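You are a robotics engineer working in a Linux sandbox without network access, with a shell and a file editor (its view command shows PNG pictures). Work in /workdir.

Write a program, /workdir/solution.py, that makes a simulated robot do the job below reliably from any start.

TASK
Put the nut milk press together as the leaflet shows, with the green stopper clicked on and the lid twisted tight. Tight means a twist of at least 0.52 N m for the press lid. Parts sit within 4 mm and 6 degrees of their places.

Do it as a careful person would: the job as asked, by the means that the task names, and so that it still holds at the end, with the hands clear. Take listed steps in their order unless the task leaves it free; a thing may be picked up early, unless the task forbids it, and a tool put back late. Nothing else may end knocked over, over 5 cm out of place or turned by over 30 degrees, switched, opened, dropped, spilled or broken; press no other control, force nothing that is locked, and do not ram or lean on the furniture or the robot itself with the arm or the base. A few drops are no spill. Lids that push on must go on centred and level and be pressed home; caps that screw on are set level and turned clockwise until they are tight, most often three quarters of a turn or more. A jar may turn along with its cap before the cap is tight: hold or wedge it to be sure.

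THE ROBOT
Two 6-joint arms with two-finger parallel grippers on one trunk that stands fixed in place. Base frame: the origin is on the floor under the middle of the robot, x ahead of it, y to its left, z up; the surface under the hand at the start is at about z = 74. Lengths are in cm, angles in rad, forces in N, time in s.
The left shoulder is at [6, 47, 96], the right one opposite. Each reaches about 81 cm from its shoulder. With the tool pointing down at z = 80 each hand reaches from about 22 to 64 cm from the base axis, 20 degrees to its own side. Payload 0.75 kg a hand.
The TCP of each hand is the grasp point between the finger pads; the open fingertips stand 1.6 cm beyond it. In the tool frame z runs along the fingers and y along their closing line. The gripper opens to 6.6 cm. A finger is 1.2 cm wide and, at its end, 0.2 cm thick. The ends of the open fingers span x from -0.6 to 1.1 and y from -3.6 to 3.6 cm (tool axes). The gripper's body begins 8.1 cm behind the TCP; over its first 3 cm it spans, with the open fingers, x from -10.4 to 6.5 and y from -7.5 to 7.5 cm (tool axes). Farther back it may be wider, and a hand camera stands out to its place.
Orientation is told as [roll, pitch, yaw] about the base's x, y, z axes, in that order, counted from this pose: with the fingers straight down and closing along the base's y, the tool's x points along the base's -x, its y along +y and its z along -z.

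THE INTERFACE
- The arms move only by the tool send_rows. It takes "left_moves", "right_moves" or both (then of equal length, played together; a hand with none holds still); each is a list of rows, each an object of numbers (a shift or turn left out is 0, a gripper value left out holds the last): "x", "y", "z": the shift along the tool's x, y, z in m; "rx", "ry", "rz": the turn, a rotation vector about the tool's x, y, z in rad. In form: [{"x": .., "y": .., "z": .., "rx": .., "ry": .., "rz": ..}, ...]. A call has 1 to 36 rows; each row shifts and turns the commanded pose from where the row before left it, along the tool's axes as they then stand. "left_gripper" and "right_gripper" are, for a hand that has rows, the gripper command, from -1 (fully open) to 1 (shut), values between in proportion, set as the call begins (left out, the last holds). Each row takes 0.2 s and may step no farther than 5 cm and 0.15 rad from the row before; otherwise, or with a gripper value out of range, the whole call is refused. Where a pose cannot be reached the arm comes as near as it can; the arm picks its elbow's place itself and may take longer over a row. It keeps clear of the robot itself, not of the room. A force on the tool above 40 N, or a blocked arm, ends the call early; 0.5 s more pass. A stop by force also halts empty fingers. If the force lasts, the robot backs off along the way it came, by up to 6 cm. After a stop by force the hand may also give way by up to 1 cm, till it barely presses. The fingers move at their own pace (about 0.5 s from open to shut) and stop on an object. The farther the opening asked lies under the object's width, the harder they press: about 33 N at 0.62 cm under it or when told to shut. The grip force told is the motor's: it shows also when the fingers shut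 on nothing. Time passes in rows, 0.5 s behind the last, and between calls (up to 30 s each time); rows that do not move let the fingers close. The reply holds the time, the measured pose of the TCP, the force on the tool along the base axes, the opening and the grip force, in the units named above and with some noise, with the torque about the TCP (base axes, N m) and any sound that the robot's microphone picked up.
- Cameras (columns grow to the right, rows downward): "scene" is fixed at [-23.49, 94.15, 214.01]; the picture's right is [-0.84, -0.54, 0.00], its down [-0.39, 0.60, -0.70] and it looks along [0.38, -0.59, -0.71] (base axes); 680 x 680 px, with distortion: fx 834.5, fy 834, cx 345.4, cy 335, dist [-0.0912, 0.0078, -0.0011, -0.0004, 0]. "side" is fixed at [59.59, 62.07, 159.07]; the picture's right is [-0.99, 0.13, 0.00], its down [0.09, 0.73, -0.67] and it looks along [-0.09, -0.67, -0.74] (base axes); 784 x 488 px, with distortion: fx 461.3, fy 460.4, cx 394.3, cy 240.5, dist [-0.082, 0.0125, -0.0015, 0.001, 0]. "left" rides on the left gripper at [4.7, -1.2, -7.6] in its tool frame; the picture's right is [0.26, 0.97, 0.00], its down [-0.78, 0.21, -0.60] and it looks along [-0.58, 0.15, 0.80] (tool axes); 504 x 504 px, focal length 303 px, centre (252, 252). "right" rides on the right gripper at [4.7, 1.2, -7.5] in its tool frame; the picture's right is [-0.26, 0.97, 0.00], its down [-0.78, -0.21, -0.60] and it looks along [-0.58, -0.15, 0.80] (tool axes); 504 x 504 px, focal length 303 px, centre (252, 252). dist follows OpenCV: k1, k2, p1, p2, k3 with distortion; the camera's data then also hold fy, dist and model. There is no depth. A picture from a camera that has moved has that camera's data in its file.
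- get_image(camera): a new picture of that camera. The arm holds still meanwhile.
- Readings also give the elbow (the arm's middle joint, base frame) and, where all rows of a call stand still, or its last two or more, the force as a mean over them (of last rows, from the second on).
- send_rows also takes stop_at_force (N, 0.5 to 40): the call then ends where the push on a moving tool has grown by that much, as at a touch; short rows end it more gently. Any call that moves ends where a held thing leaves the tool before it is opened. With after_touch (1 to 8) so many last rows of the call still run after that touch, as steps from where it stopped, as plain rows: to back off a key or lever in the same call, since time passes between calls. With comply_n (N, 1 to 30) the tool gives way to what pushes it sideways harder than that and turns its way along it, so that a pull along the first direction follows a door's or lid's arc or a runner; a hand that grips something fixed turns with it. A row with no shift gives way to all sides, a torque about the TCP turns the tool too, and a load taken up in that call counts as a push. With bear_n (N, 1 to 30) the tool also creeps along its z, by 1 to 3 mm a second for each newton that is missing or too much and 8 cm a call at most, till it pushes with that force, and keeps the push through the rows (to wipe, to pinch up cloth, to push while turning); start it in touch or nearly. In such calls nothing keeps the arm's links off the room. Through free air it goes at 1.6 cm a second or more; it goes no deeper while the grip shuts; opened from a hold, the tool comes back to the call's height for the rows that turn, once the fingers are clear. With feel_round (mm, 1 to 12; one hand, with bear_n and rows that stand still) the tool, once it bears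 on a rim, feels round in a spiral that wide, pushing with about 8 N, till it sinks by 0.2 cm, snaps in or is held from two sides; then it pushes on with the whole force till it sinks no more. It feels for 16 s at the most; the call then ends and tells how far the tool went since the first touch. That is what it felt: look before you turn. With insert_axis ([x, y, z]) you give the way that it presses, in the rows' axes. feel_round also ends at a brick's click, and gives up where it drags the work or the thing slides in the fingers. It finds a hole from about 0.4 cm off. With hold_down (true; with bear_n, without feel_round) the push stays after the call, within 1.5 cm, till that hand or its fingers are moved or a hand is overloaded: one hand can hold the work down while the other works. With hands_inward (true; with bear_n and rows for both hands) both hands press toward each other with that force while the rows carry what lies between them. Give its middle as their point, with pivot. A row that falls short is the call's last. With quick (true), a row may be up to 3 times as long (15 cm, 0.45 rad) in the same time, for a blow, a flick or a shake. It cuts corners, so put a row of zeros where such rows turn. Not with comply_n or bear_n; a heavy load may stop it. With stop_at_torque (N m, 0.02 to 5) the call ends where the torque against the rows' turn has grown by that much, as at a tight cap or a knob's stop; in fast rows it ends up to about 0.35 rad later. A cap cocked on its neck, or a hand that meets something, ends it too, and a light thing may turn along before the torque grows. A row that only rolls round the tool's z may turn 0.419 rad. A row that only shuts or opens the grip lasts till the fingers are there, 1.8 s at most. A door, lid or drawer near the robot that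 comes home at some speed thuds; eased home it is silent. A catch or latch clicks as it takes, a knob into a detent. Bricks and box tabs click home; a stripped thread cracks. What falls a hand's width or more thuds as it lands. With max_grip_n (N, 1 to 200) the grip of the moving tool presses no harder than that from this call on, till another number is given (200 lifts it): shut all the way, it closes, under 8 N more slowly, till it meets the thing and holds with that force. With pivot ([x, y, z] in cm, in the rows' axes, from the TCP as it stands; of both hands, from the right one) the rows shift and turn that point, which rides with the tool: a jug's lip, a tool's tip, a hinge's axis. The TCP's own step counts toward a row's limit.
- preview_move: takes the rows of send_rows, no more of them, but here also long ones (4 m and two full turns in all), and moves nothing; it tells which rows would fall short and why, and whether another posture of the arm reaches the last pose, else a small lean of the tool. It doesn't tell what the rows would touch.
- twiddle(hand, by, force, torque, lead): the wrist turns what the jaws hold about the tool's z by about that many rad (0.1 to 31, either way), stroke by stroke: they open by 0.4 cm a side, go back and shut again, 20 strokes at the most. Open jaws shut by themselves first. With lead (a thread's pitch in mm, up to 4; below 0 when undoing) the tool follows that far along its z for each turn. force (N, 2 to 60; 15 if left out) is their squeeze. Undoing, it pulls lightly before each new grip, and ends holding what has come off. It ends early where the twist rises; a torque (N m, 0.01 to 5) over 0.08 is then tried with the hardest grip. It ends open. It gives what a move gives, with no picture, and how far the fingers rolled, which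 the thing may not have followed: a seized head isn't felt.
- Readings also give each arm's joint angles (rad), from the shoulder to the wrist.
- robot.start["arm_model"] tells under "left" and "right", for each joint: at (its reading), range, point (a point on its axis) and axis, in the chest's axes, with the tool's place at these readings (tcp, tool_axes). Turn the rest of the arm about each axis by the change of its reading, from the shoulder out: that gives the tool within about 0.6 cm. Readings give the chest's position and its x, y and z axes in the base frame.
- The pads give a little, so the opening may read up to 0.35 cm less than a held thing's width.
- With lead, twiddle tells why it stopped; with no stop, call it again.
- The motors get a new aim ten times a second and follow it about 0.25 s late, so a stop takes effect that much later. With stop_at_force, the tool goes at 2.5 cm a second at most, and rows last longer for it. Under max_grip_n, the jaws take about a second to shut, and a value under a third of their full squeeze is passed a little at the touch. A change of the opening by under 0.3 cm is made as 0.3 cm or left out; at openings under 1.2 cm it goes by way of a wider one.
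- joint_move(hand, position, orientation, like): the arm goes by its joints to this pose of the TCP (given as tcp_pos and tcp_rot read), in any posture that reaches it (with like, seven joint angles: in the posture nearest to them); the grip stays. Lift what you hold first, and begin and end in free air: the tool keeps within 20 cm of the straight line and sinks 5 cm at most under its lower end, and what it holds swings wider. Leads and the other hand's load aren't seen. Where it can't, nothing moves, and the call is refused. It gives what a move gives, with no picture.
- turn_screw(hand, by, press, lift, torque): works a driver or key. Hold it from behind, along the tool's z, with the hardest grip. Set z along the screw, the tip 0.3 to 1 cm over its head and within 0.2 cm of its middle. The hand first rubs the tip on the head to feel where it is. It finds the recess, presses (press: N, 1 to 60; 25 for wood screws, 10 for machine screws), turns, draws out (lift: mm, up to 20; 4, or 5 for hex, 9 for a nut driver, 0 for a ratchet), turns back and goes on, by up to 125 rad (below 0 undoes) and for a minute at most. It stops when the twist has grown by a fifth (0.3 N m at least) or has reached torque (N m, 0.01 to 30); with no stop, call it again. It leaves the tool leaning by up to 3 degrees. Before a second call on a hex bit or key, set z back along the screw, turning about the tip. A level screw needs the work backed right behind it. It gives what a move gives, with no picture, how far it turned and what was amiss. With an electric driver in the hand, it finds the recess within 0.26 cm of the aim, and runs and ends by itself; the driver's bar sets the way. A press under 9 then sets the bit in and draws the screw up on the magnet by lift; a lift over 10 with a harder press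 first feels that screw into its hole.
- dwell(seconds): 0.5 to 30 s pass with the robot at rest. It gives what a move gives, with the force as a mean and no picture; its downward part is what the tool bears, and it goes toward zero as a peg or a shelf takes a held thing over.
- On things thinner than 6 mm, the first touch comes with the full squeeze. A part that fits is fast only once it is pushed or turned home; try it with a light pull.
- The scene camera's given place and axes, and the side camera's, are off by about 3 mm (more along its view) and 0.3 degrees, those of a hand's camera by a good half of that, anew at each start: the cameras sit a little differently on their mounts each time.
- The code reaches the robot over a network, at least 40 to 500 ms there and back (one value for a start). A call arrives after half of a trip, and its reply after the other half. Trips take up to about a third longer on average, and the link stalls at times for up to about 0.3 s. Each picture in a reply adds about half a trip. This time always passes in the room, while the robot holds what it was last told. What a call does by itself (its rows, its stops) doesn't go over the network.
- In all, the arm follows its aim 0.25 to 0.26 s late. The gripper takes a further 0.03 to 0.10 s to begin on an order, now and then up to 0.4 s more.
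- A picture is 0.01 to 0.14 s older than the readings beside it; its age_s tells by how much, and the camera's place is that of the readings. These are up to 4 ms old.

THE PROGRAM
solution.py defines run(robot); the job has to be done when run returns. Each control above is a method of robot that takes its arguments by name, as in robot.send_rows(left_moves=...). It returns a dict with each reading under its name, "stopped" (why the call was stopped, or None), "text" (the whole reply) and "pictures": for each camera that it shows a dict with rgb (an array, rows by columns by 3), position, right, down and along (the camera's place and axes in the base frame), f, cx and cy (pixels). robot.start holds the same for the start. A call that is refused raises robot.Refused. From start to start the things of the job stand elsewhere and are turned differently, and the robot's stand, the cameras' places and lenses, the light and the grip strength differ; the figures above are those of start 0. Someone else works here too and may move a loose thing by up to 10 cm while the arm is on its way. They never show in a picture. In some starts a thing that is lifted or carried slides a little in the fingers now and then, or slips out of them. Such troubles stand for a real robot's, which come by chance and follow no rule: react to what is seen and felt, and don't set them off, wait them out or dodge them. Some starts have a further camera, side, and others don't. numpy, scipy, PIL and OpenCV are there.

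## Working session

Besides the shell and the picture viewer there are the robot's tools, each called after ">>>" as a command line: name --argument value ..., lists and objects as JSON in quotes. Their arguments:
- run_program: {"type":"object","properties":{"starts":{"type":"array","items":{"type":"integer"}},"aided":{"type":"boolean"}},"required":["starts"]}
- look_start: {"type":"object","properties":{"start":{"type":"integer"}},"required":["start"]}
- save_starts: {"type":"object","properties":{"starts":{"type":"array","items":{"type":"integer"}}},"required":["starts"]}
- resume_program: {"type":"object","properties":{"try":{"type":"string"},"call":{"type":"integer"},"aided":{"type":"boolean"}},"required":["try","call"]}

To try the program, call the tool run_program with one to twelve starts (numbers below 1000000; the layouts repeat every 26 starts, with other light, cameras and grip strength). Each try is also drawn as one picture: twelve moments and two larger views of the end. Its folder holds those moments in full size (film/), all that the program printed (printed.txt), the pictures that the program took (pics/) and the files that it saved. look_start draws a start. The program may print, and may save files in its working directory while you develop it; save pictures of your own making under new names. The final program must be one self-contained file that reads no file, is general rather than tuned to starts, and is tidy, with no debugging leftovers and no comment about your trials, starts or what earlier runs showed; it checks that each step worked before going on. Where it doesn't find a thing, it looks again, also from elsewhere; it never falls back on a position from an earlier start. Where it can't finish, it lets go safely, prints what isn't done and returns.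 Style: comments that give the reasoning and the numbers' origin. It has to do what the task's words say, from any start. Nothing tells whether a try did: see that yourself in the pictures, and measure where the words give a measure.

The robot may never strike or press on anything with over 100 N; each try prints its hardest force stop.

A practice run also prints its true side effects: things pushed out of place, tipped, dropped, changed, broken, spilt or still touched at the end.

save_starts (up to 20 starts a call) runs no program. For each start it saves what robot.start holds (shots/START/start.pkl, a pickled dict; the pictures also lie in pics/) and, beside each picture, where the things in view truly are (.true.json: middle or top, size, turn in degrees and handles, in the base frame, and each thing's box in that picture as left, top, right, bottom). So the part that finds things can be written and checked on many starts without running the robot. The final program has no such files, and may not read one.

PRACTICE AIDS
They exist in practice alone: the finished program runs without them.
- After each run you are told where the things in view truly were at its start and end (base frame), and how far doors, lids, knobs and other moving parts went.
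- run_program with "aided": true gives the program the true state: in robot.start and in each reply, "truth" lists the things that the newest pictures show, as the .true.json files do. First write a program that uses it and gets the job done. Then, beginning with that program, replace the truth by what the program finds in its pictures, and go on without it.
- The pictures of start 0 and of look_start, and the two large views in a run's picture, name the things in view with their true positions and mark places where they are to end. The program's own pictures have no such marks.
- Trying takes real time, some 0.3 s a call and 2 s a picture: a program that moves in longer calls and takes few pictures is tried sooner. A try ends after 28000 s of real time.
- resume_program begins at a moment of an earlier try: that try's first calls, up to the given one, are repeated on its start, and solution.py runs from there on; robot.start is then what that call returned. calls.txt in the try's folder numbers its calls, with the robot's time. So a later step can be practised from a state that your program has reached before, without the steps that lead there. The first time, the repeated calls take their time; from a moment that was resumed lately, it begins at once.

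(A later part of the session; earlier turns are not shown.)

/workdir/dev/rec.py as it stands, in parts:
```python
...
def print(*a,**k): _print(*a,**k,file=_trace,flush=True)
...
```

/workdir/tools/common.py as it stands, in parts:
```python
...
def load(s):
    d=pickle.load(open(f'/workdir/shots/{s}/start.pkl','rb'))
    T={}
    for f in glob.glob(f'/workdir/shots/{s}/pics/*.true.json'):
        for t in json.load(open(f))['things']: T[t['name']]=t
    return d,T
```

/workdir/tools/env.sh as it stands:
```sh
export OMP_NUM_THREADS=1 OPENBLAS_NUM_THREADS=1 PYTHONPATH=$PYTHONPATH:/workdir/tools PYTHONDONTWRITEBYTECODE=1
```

View /tmp/ends.png

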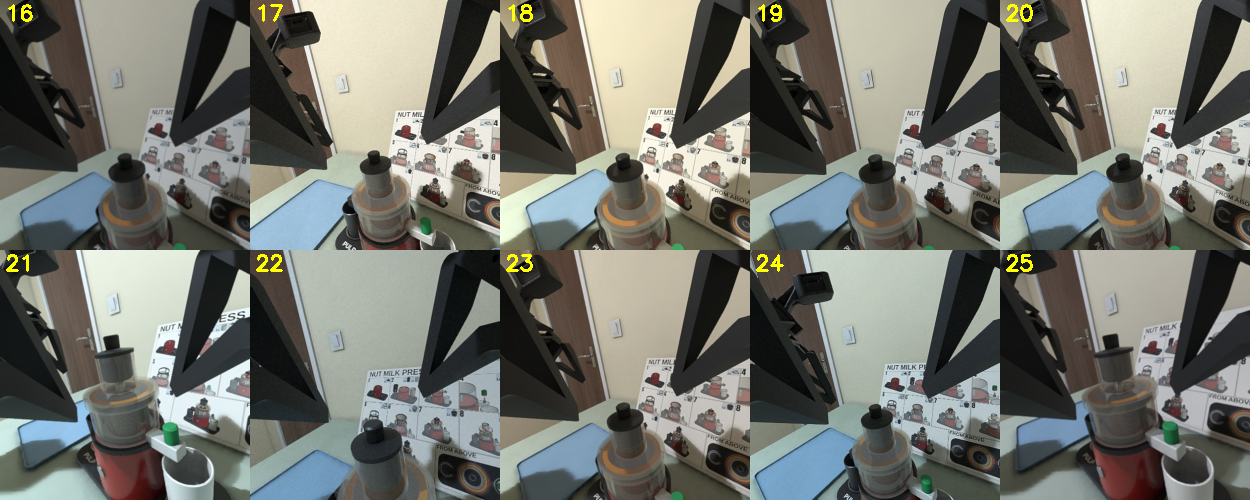

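>>> run_program --starts '[43,69,5217,5224,5206,5220]'

```text
start 43: the program ran to its end; ended at 861 s after 486 calls; force stops 0; side effects: none; picture: runs/032_start43/film.png
truly, at the start (base frame, cm): milk cup middle [46.5, -27.0, 78.2], turned -89.0 degrees; pulp cup middle [45.8, 51.3, 78.2], turned -85.0 degrees; press bowl middle [65.5, 44.7, 77.9], turned -85.0 degrees; wiper cage middle [49.8, 41.2, 77.4], turned -85.0 degrees; cone strainer middle [65.2, -12.1, 77.6], turned -89.0 degrees; auger middle [66.5, -25.6, 78.1], turned -89.0 degrees; pusher middle [56.5, -25.8, 77.7], turned -89.0 degrees; spout stopper middle [58.0, 34.4, 75.5], turned -85.0 degrees; press lid middle [51.7, -13.4, 77.8], turned -89.0 degrees; milk press fittings tray middle [56.8, -18.3, 74.5], turned -89.0 degrees; milk press motor base middle [60.5, 13.0, 80.6], turned -90.0 degrees
truly, at the end (base frame, cm): milk cup middle [60.6, 2.7, 79.2], turned -104.0 degrees; pulp cup middle [60.6, 23.3, 79.2], turned -145.0 degrees; press bowl middle [60.5, 13.1, 87.5], turned -91.0 degrees; wiper cage middle [60.5, 13.1, 87.5], turned -91.0 degrees; cone strainer middle [60.5, 13.1, 87.7], turned -131.0 degrees; auger middle [60.5, 13.0, 88.6], turned -30.0 degrees; pusher middle [60.5, 13.1, 96.2], turned -74.0 degrees; spout stopper middle [60.3, 4.2, 86.9], turned -102.0 degrees; press lid middle [60.5, 13.1, 93.3], turned -174.0 degrees; brown gift box lid flap middle [36.5, -48.9, 74.1], turned to 0.0 degrees (shut 90.0, open 0.0); brown gift box left lid wing middle [26.5, -58.2, 74.1], turned to 0.0 degrees (shut 90.0, open 0.0); brown gift box lid middle [36.5, -58.5, 74.1], turned to 0.0 degrees (shut 90.0, open 0.0); brown gift box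 right lid wing middle [46.5, -58.2, 74.1], turned to 0.0 degrees (shut 90.0, open 0.0); milk press parts tray middle [57.0, 43.9, 74.5], turned -85.0 degrees; brown gift box left back ear middle [25.5, -68.6, 74.1], turned to 0.0 degrees (shut 90.0, open 0.0); milk press fittings tray middle [56.8, -18.3, 74.5], turned -89.0 degrees
truly, parts that move: brown gift box lid flap turns from 90 (shut) to 0 (open) degrees: 0 at the start, 0 to 0 on the way, 0 at the end; brown gift box lid turns from 90 (shut) to 0 (open) degrees: 0 at the start, 0 to 0 on the way, 0 at the end; brown gift box right lid wing turns from 90 (shut) to 0 (open) degrees: 0 at the start, 0 to 0 on the way, 0 at the end; brown gift box left back ear turns from 90 (shut) to 0 (open) degrees: 0 at the start, 0 to 0 on the way, 0 at the end; brown gift box back wall turns from 90 (shut) to 0 (open) degrees: -0 at the start, -0 to -0 on the way, -0 at the end; brown gift box left lid wing turns from 90 (shut) to 0 (open) degrees: 0 at the start, 0 to 0 on the way, 0 at the end
The press is assembled.

start 69: the program ran to its end; ended at 876 s after 492 calls; force stops 0; side effects: none; picture: runs/032_start69/film.png
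truly, at the start (base frame, cm): milk cup middle [46.5, -27.0, 78.2], turned -89.0 degrees; pulp cup middle [45.8, 51.3, 78.2], turned -85.0 degrees; press bowl middle [65.5, 44.7, 77.9], turned -85.0 degrees; wiper cage middle [49.8, 41.2, 77.4], turned -85.0 degrees; cone strainer middle [65.2, -12.1, 77.6], turned -89.0 degrees; auger middle [66.5, -25.6, 78.1], turned -89.0 degrees; pusher middle [56.5, -25.8, 77.7], turned -89.0 degrees; spout stopper middle [58.0, 34.4, 75.5], turned -85.0 degrees; press lid middle [51.7, -13.4, 77.8], turned -89.0 degrees; brown gift box left back ear middle [25.5, -68.6, 74.1], turned to 0.0 degrees (shut 90.0, open 0.0); brown gift box left side middle [25.4, -79.2, 74.1], turned to 0.0 degrees (shut 90.0, open 0.0); brown gift box back wall middle [36.5, -68.6, 74.1], turned to -0.0 degrees (shut 90.0, open 0.0); brown gift box middle [36.5, -79.2, 74.1], turned 0.0 degrees; milk press motor base middle [60.5, 13.0, 80.6], turned -90.0 degrees; brown gift box left lid wing middle [26.5, -58.2, 74.1], turned to 0.0 degrees (shut 90.0, open 0.0); brown gift box lid middle [36.5, -58.5, 74.1], turned to 0.0 degrees (shut 90.0, open 0.0)
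truly, at the end (base frame, cm): milk cup middle [60.7, 2.7, 79.2], turned -105.0 degrees; pulp cup middle [60.6, 23.3, 79.2], turned -144.0 degrees; press bowl middle [60.5, 13.1, 87.5], turned -91.0 degrees; wiper cage middle [60.4, 13.1, 87.5], turned -92.0 degrees; cone strainer middle [60.5, 13.1, 87.7], turned -135.0 degrees; auger middle [60.5, 13.0, 88.6], turned -31.0 degrees; pusher middle [60.5, 13.2, 96.2], turned -58.0 degrees; spout stopper middle [60.3, 4.2, 86.9], turned -102.0 degrees; press lid middle [60.5, 13.1, 93.3], turned -130.0 degrees; brown gift box lid flap middle [36.5, -48.9, 74.1], turned to 0.0 degrees (shut 90.0, open 0.0); brown gift box left lid wing middle [26.5, -58.2, 74.1], turned to 0.0 degrees (shut 90.0, open 0.0); brown gift box lid middle [36.5, -58.5, 74.1], turned to 0.0 degrees (shut 90.0, open 0.0); brown gift box right lid wing middle [46.5, -58.2, 74.1], turned to 0.0 degrees (shut 90.0, open 0.0); milk press parts tray middle [57.0, 43.9, 74.5], turned -85.0 degrees; brown gift box left back ear middle [25.5, -68.6, 74.1], turned to 0.0 degrees (shut 90.0, open 0.0); milk press fittings tray middle [56.8, -18.3, 74.5], turned -89.0 degrees
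truly, parts that move: brown gift box left back ear turns from 90 (shut) to 0 (open) degrees: 0 at the start, 0 to 0 on the way, 0 at the end; brown gift box left side turns from 90 (shut) to 0 (open) degrees: 0 at the start, 0 to 0 on the way, 0 at the end; brown gift box back wall turns from 90 (shut) to 0 (open) degrees: -0 at the start, -0 to -0 on the way, -0 at the end; brown gift box left lid wing turns from 90 (shut) to 0 (open) degrees: 0 at the start, 0 to 0 on the way, 0 at the end; brown gift box lid turns from 90 (shut) to 0 (open) degrees: 0 at the start, 0 to 0 on the way, 0 at the end; brown gift box lid flap turns from 90 (shut) to 0 (open) degrees: 0 at the start, 0 to 0 on the way, 0 at the end; brown gift box right lid wing turns from 90 (shut) to 0 (open) degrees: 0 at the start, 0 to 0 on the way, 0 at the end
The press is assembled.

start 5217: the program ran to its end; ended at 901 s after 512 calls; force stops 0; side effects: none; picture: runs/032_start5217/film.png
truly, at the start (base frame, cm): milk cup middle [46.5, -27.0, 78.2], turned -89.0 degrees; pulp cup middle [45.8, 51.3, 78.2], turned -85.0 degrees; press bowl middle [65.5, 44.7, 77.9], turned -85.0 degrees; wiper cage middle [49.8, 41.2, 77.4], turned -85.0 degrees; cone strainer middle [65.2, -12.1, 77.6], turned -89.0 degrees; auger middle [66.5, -25.6, 78.1], turned -89.0 degrees; pusher middle [56.5, -25.8, 77.7], turned -89.0 degrees; spout stopper middle [58.0, 34.4, 75.5], turned -85.0 degrees; press lid middle [51.7, -13.4, 77.8], turned -89.0 degrees; milk press fittings tray middle [56.8, -18.3, 74.5], turned -89.0 degrees; milk press motor base middle [60.5, 13.0, 80.6], turned -90.0 degrees; brown gift box lid flap middle [36.5, -48.9, 74.1], turned to 0.0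 degrees (shut 90.0, open 0.0)
truly, at the end (base frame, cm): milk cup middle [60.6, 2.8, 79.2], turned -105.0 degrees; pulp cup middle [60.5, 23.5, 79.2], turned -145.0 degrees; press bowl middle [60.5, 13.1, 87.5], turned -91.0 degrees; wiper cage middle [60.6, 13.1, 87.5], turned -74.0 degrees; cone strainer middle [60.6, 13.1, 87.7], turned -71.0 degrees; auger middle [60.5, 13.0, 88.6], turned -31.0 degrees; pusher middle [60.5, 13.2, 96.2], turned -59.0 degrees; spout stopper middle [60.3, 4.2, 86.9], turned -102.0 degrees; press lid middle [60.5, 13.1, 93.3], turned -175.0 degrees; brown gift box lid flap middle [36.5, -48.9, 74.1], turned to 0.0 degrees (shut 90.0, open 0.0); brown gift box left lid wing middle [26.5, -58.2, 74.1], turned to 0.0 degrees (shut 90.0, open 0.0); brown gift box lid middle [36.5, -58.5, 74.1], turned to 0.0 degrees (shut 90.0, open 0.0); brown gift box right lid wing middle [46.5, -58.2, 74.1], turned to 0.0 degrees (shut 90.0, open 0.0); milk press parts tray middle [57.0, 43.9, 74.5], turned -85.0 degrees; brown gift box left back ear middle [25.5, -68.6, 74.1], turned to 0.0 degrees (shut 90.0, open 0.0); milk press fittings tray middle [56.8, -18.3, 74.5], turned -89.0 degrees
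truly, parts that move: brown gift box lid flap turns from 90 (shut) to 0 (open) degrees: 0 at the start, 0 to 0 on the way, 0 at the end; brown gift box left lid wing turns from 90 (shut) to 0 (open) degrees: 0 at the start, 0 to 0 on the way, 0 at the end; brown gift box lid turns from 90 (shut) to 0 (open) degrees: 0 at the start, 0 to 0 on the way, 0 at the end; brown gift box right lid wing turns from 90 (shut) to 0 (open) degrees: 0 at the start, 0 to 0 on the way, 0 at the end; brown gift box left back ear turns from 90 (shut) to 0 (open) degrees: 0 at the start, 0 to 0 on the way, 0 at the end; brown gift box back wall turns from 90 (shut) to 0 (open) degrees: -0 at the start, -0 to -0 on the way, -0 at the end
Fitting the strainer: the right arm's move ended early (stopped in row 5 (right hand): the held thing left the tool; the commanded pose is now the measured one).
The press is assembled.

start 5224: the program ran to its end; ended at 988 s after 495 calls; force stops 0; side effects: none; picture: runs/032_start5224/film.png
truly, at the start (base frame, cm): milk cup middle [40.6, -26.5, 78.2], turned -101.0 degrees; pulp cup middle [42.6, 52.7, 78.2], turned -92.0 degrees; press bowl middle [61.4, 43.6, 77.9], turned -92.0 degrees; wiper cage middle [45.3, 42.1, 77.4], turned -92.0 degrees; cone strainer middle [62.1, -16.0, 77.6], turned -101.0 degrees; auger middle [60.4, -29.4, 78.1], turned -101.0 degrees; pusher middle [50.6, -27.5, 77.7], turned -101.0 degrees; spout stopper middle [52.6, 34.4, 75.5], turned -92.0 degrees; press lid middle [48.6, -14.3, 77.8], turned -101.0 degrees; milk press fittings tray middle [52.5, -20.2, 74.5], turned -101.0 degrees; milk press motor base middle [55.5, 13.0, 80.6], turned -90.0 degrees
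truly, at the end (base frame, cm): milk cup middle [55.4, 2.7, 79.2], turned -54.0 degrees; pulp cup middle [55.4, 23.5, 79.2], turned -166.0 degrees; press bowl middle [55.5, 13.0, 87.5], turned -91.0 degrees; wiper cage middle [55.5, 13.0, 87.5], turned -91.0 degrees; cone strainer middle [55.5, 13.1, 87.7], turned -100.0 degrees; auger middle [55.5, 13.0, 88.6], turned -91.0 degrees; pusher middle [55.4, 13.0, 96.2], turned -27.0 degrees; spout stopper middle [55.3, 4.1, 86.9], turned -160.0 degrees; press lid middle [55.5, 13.0, 93.3], turned -156.0 degrees; brown gift box lid flap middle [31.5, -48.9, 74.1], turned to 0.0 degrees (shut 90.0, open 0.0); brown gift box lid middle [31.5, -58.5, 74.1], turned to 0.0 degrees (shut 90.0, open 0.0); brown gift box left lid wing middle [21.5, -58.2, 74.1], turned to 0.0 degrees (shut 90.0, open 0.0); brown gift box right lid wing middle [41.5, -58.2, 74.1], turned to 0.0 degrees (shut 90.0, open 0.0); milk press parts tray middle [52.9, 43.9, 74.5], turned -92.0 degrees; milk press fittings tray middle [52.5, -20.2, 74.5], turned -101.0 degrees; brown gift box back wall middle [31.5, -68.6, 74.1], turned to -0.0 degrees (shut 90.0, open 0.0)
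truly, parts that move: brown gift box lid flap turns from 90 (shut) to 0 (open) degrees: 0 at the start, 0 to 0 on the way, 0 at the end; brown gift box lid turns from 90 (shut) to 0 (open) degrees: 0 at the start, 0 to 0 on the way, 0 at the end; brown gift box left lid wing turns from 90 (shut) to 0 (open) degrees: 0 at the start, 0 to 0 on the way, 0 at the end; brown gift box right lid wing turns from 90 (shut) to 0 (open) degrees: 0 at the start, 0 to 0 on the way, 0 at the end; brown gift box back wall turns from 90 (shut) to 0 (open) degrees: -0 at the start, -0 to -0 on the way, -0 at the end
Fitting the auger: the right arm's move ended early (stopped in row 3 (right hand): the held thing left the tool; the commanded pose is now the measured one).
The press is assembled.

start 5206: the program ran to its end; ended at 1006 s after 467 calls; force stops 0; side effects: none; picture: runs/032_start5206/film.png
truly, at the start (base frame, cm): milk cup middle [44.1, -49.0, 78.2], turned -85.0 degrees; pulp cup middle [43.8, 30.9, 78.2], turned -89.0 degrees; press bowl middle [63.0, 22.8, 77.9], turned -89.0 degrees; wiper cage middle [47.1, 20.5, 77.4], turned -89.0 degrees; cone strainer middle [61.8, -32.9, 77.6], turned -85.0 degrees; auger middle [64.0, -46.3, 78.1], turned -85.0 degrees; pusher middle [54.0, -47.2, 77.7], turned -85.0 degrees; spout stopper middle [54.7, 13.1, 75.5], turned -89.0 degrees; press lid middle [48.4, -35.1, 77.8], turned -85.0 degrees; milk press motor base middle [55.5, -7.0, 80.6], turned -90.0 degrees; milk press fittings tray middle [53.8, -39.6, 74.5], turned -85.0 degrees; milk press parts tray middle [54.5, 22.6, 74.5], turned -89.0 degrees; brown gift box lid flap middle [31.5, -68.9, 74.1], turned to 0.0 degrees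 (shut 90.0, open 0.0)
truly, at the end (base frame, cm): milk cup middle [55.6, -17.3, 79.2], turned -25.0 degrees; pulp cup middle [55.4, 3.5, 79.2], turned -73.0 degrees; press bowl middle [55.5, -7.1, 87.5], turned -91.0 degrees; wiper cage middle [55.6, -7.2, 87.5], turned -93.0 degrees; cone strainer middle [55.4, -7.1, 87.7], turned -12.0 degrees; auger middle [55.5, -7.0, 88.6], turned -91.0 degrees; pusher middle [55.6, -7.1, 96.2], turned 5.0 degrees; spout stopper middle [55.3, -16.0, 86.9], turned -136.0 degrees; press lid middle [55.5, -7.1, 93.3], turned -128.0 degrees; milk press fittings tray middle [53.8, -39.6, 74.5], turned -85.0 degrees; milk press parts tray middle [54.5, 22.7, 74.5], turned -89.0 degrees; brown gift box lid flap middle [31.5, -68.9, 74.1], turned to 0.0 degrees (shut 90.0, open 0.0); milk press motor base middle [55.5, -7.0, 80.6], turned -90.0 degrees
truly, parts that move: brown gift box lid flap turns from 90 (shut) to 0 (open) degrees: 0 at the start, 0 to 0 on the way, 0 at the end; brown gift box right lid wing turns from 90 (shut) to 0 (open) degrees: 0 at the start, 0 to 0 on the way, 0 at the end; brown gift box lid turns from 90 (shut) to 0 (open) degrees: 0 at the start, 0 to 0 on the way, 0 at the end; brown gift box left lid wing turns from 90 (shut) to 0 (open) degrees: 0 at the start, 0 to 0 on the way, 0 at the end
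Fitting the stopper: the right arm's move ended early (stopped in row 10 (right hand): the held thing left the tool; the commanded pose is now the measured one).
The press is assembled.

start 5220: the program ran to its end; ended at 821 s after 509 calls; force stops 0; side effects: none; picture: runs/032_start5220/film.png
truly, at the start (base frame, cm): milk cup middle [41.2, -30.7, 78.2], turned -102.0 degrees; pulp cup middle [42.0, 46.5, 78.2], turned -87.0 degrees; press bowl middle [61.5, 39.1, 77.9], turned -87.0 degrees; wiper cage middle [45.6, 36.2, 77.4], turned -87.0 degrees; cone strainer middle [62.8, -20.5, 77.6], turned -102.0 degrees; auger middle [61.0, -33.9, 78.1], turned -102.0 degrees; pusher middle [51.2, -31.8, 77.7], turned -102.0 degrees; spout stopper middle [53.5, 29.1, 75.5], turned -87.0 degrees; press lid middle [49.4, -18.6, 77.8], turned -102.0 degrees; milk press fittings tray middle [53.3, -24.6, 74.5], turned -102.0 degrees; milk press motor base middle [55.5, 8.0, 80.6], turned -90.0 degrees; brown gift box lid flap middle [31.5, -53.9, 74.1], turned to 0.0 degrees (shut 90.0, open 0.0)
truly, at the end (base frame, cm): milk cup middle [55.5, -2.3, 79.2], turned -117.0 degrees; pulp cup middle [55.4, 18.6, 79.2], turned -176.0 degrees; press bowl middle [55.5, 8.1, 87.5], turned -91.0 degrees; wiper cage middle [55.4, 8.2, 87.5], turned -91.0 degrees; cone strainer middle [55.5, 8.2, 87.7], turned -117.0 degrees; auger middle [55.5, 8.0, 88.6], turned -32.0 degrees; pusher middle [55.6, 8.1, 96.2], turned -13.0 degrees; spout stopper middle [55.3, -0.8, 86.9], turned -177.0 degrees; press lid middle [55.5, 8.1, 93.3], turned -158.0 degrees; brown gift box lid flap middle [31.5, -53.9, 74.1], turned to 0.0 degrees (shut 90.0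, open 0.0); milk press parts tray middle [53.0, 38.6, 74.5], turned -87.0 degrees; brown gift box lid middle [31.5, -63.5, 74.1], turned to 0.0 degrees (shut 90.0, open 0.0); brown gift box left lid wing middle [21.5, -63.2, 74.1], turned to 0.0 degrees (shut 90.0, open 0.0); milk press fittings tray middle [53.3, -24.6, 74.5], turned -102.0 degrees; brown gift box right lid wing middle [41.5, -63.2, 74.1], turned to 0.0 degrees (shut 90.0, open 0.0)
truly, parts that move: brown gift box lid flap turns from 90 (shut) to 0 (open) degrees: 0 at the start, 0 to 0 on the way, 0 at the end; brown gift box lid turns from 90 (shut) to 0 (open) degrees: 0 at the start, 0 to 0 on the way, 0 at the end; brown gift box left lid wing turns from 90 (shut) to 0 (open) degrees: 0 at the start, 0 to 0 on the way, 0 at the end; brown gift box right lid wing turns from 90 (shut) to 0 (open) degrees: 0 at the start, 0 to 0 on the way, 0 at the end
Fitting the pulp cup: the pulp cup is not where it was.
The press is assembled.
```

```bash
cd /workdir && md5sum solution.py runs/032_start5217/solution.py && . tools/env.sh && python3 - <<'E'
import cv2,glob,numpy as np,os,json
num=lambda p:int(os.path.basename(p).split('_')[0])
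fs=sorted(glob.glob('runs/032_start5217/pics/*_left.png')+glob.glob('runs/032_start5217/pics/*_right.png'),key=num)
n=len(fs); pick=fs[int(n*.53):int(n*.69)][::max(1,int(n*.16)//10)][:10]; ims=[]
for f in pick:
    im=cv2.resize(cv2.imread(f)[::-1,::-1],(220,220),interpolation=cv2.INTER_AREA); cv2.putText(im,os.path.basename(f)[:5],(5,20),0,.6,(0,255,255),2); ims.append(im)
L=cv2.imread('start0/pics/000_left.png')[::-1,::-1][0:260,244:504]
cv2.imwrite('/tmp/o.png',np.hstack([np.vstack([np.hstack(ims[:5]),np.hstack(ims[5:])]),cv2.resize(L,(440,440),interpolation=cv2.INTER_CUBIC)]))
E
```

```text
4128e43a41f0cec4bb95efd88027a8a2  solution.py
4128e43a41f0cec4bb95efd88027a8a2  runs/032_start5217/solution.py
```

View /tmp/o.png

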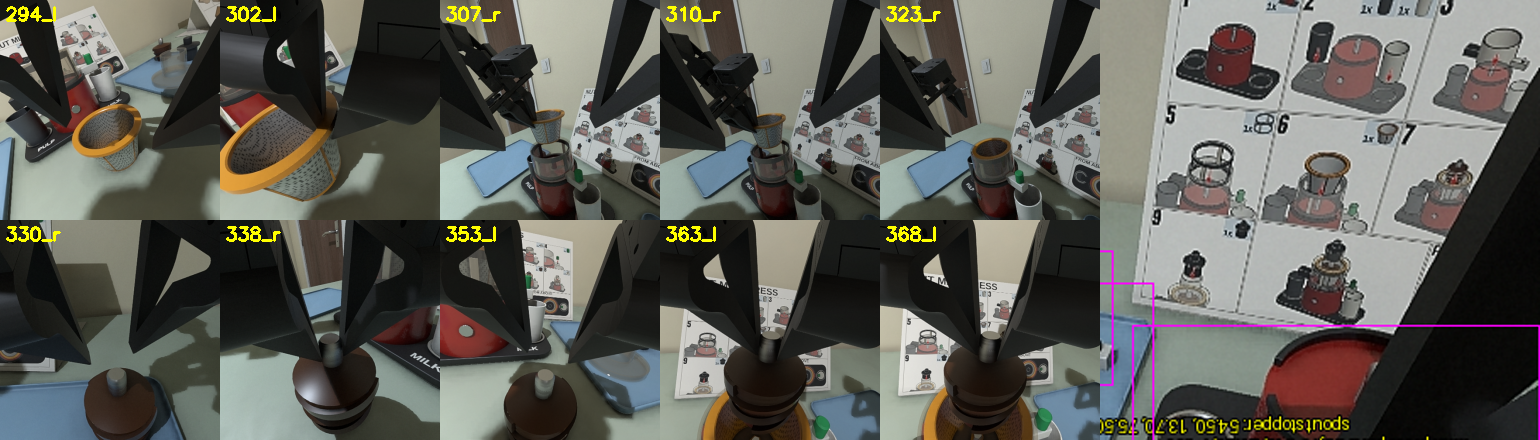

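```bash
cd /workdir && . tools/env.sh && python3 - <<'E'
import cv2,glob,numpy as np,os,json
num=lambda p:int(os.path.basename(p).split('_')[0])
fs=[f for f in sorted(glob.glob('runs/032_start5217/pics/*_left.png')+glob.glob('runs/032_start5217/pics/*_right.png'),key=num) if 235<num(f)<326]
ims=[]
for f in fs:
    m=json.load(open(f[:-4]+'.json')); d=np.array([60.5,13,90])-m['position']; z=d@m['along']
    u,v=m['cx']+m['f']*(d@m['right'])/z,m['cy']+m['f']*(d@m['down'])/z
    if not(z>0 and 40<u<464 and 20<v<330 and z<32): continue
    r=int(min(200,m['f']*11/z)); im=cv2.getRectSubPix(cv2.imread(f),(2*r,2*r),(float(u),float(v)))
    im=cv2.resize(im[::-1,::-1],(250,250),interpolation=cv2.INTER_CUBIC); im=(255*(im/255)**.7).astype(np.uint8); cv2.putText(im,os.path.basename(f)[:5],(5,20),0,.6,(0,255,255),2); ims.append(im)
print(len(ims)); ims=(ims+[0*ims[0]]*12)[:12]
cv2.imwrite('/tmp/o.png',np.vstack([np.hstack(ims[:6]),np.hstack(ims[6:])]))
E
```

```text
5
```

View /tmp/o.png

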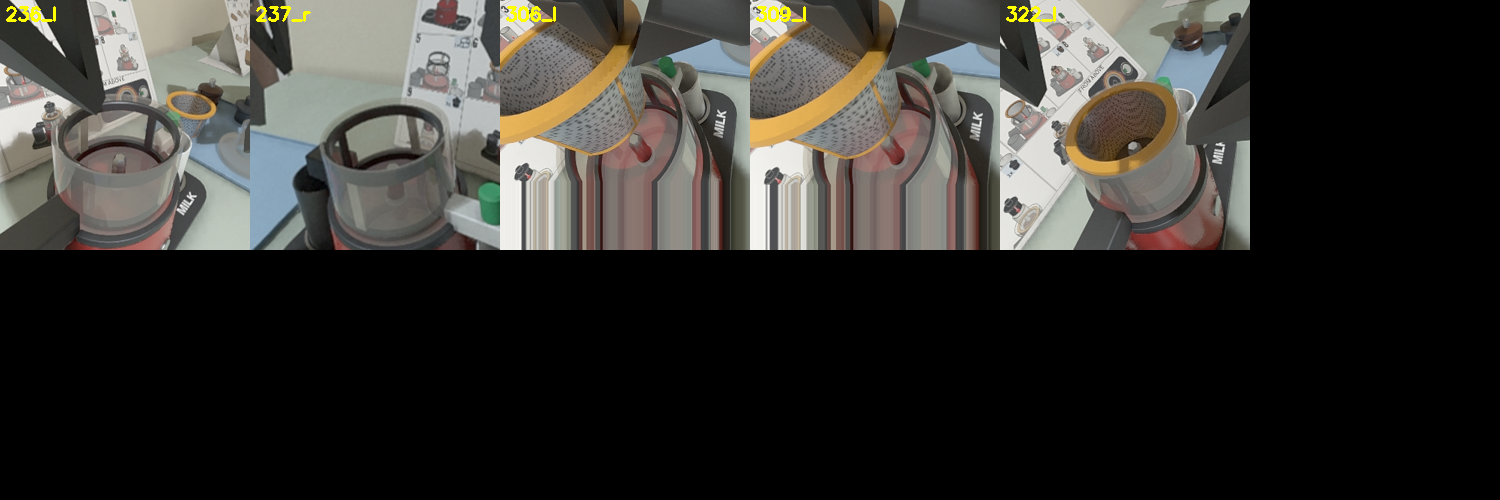

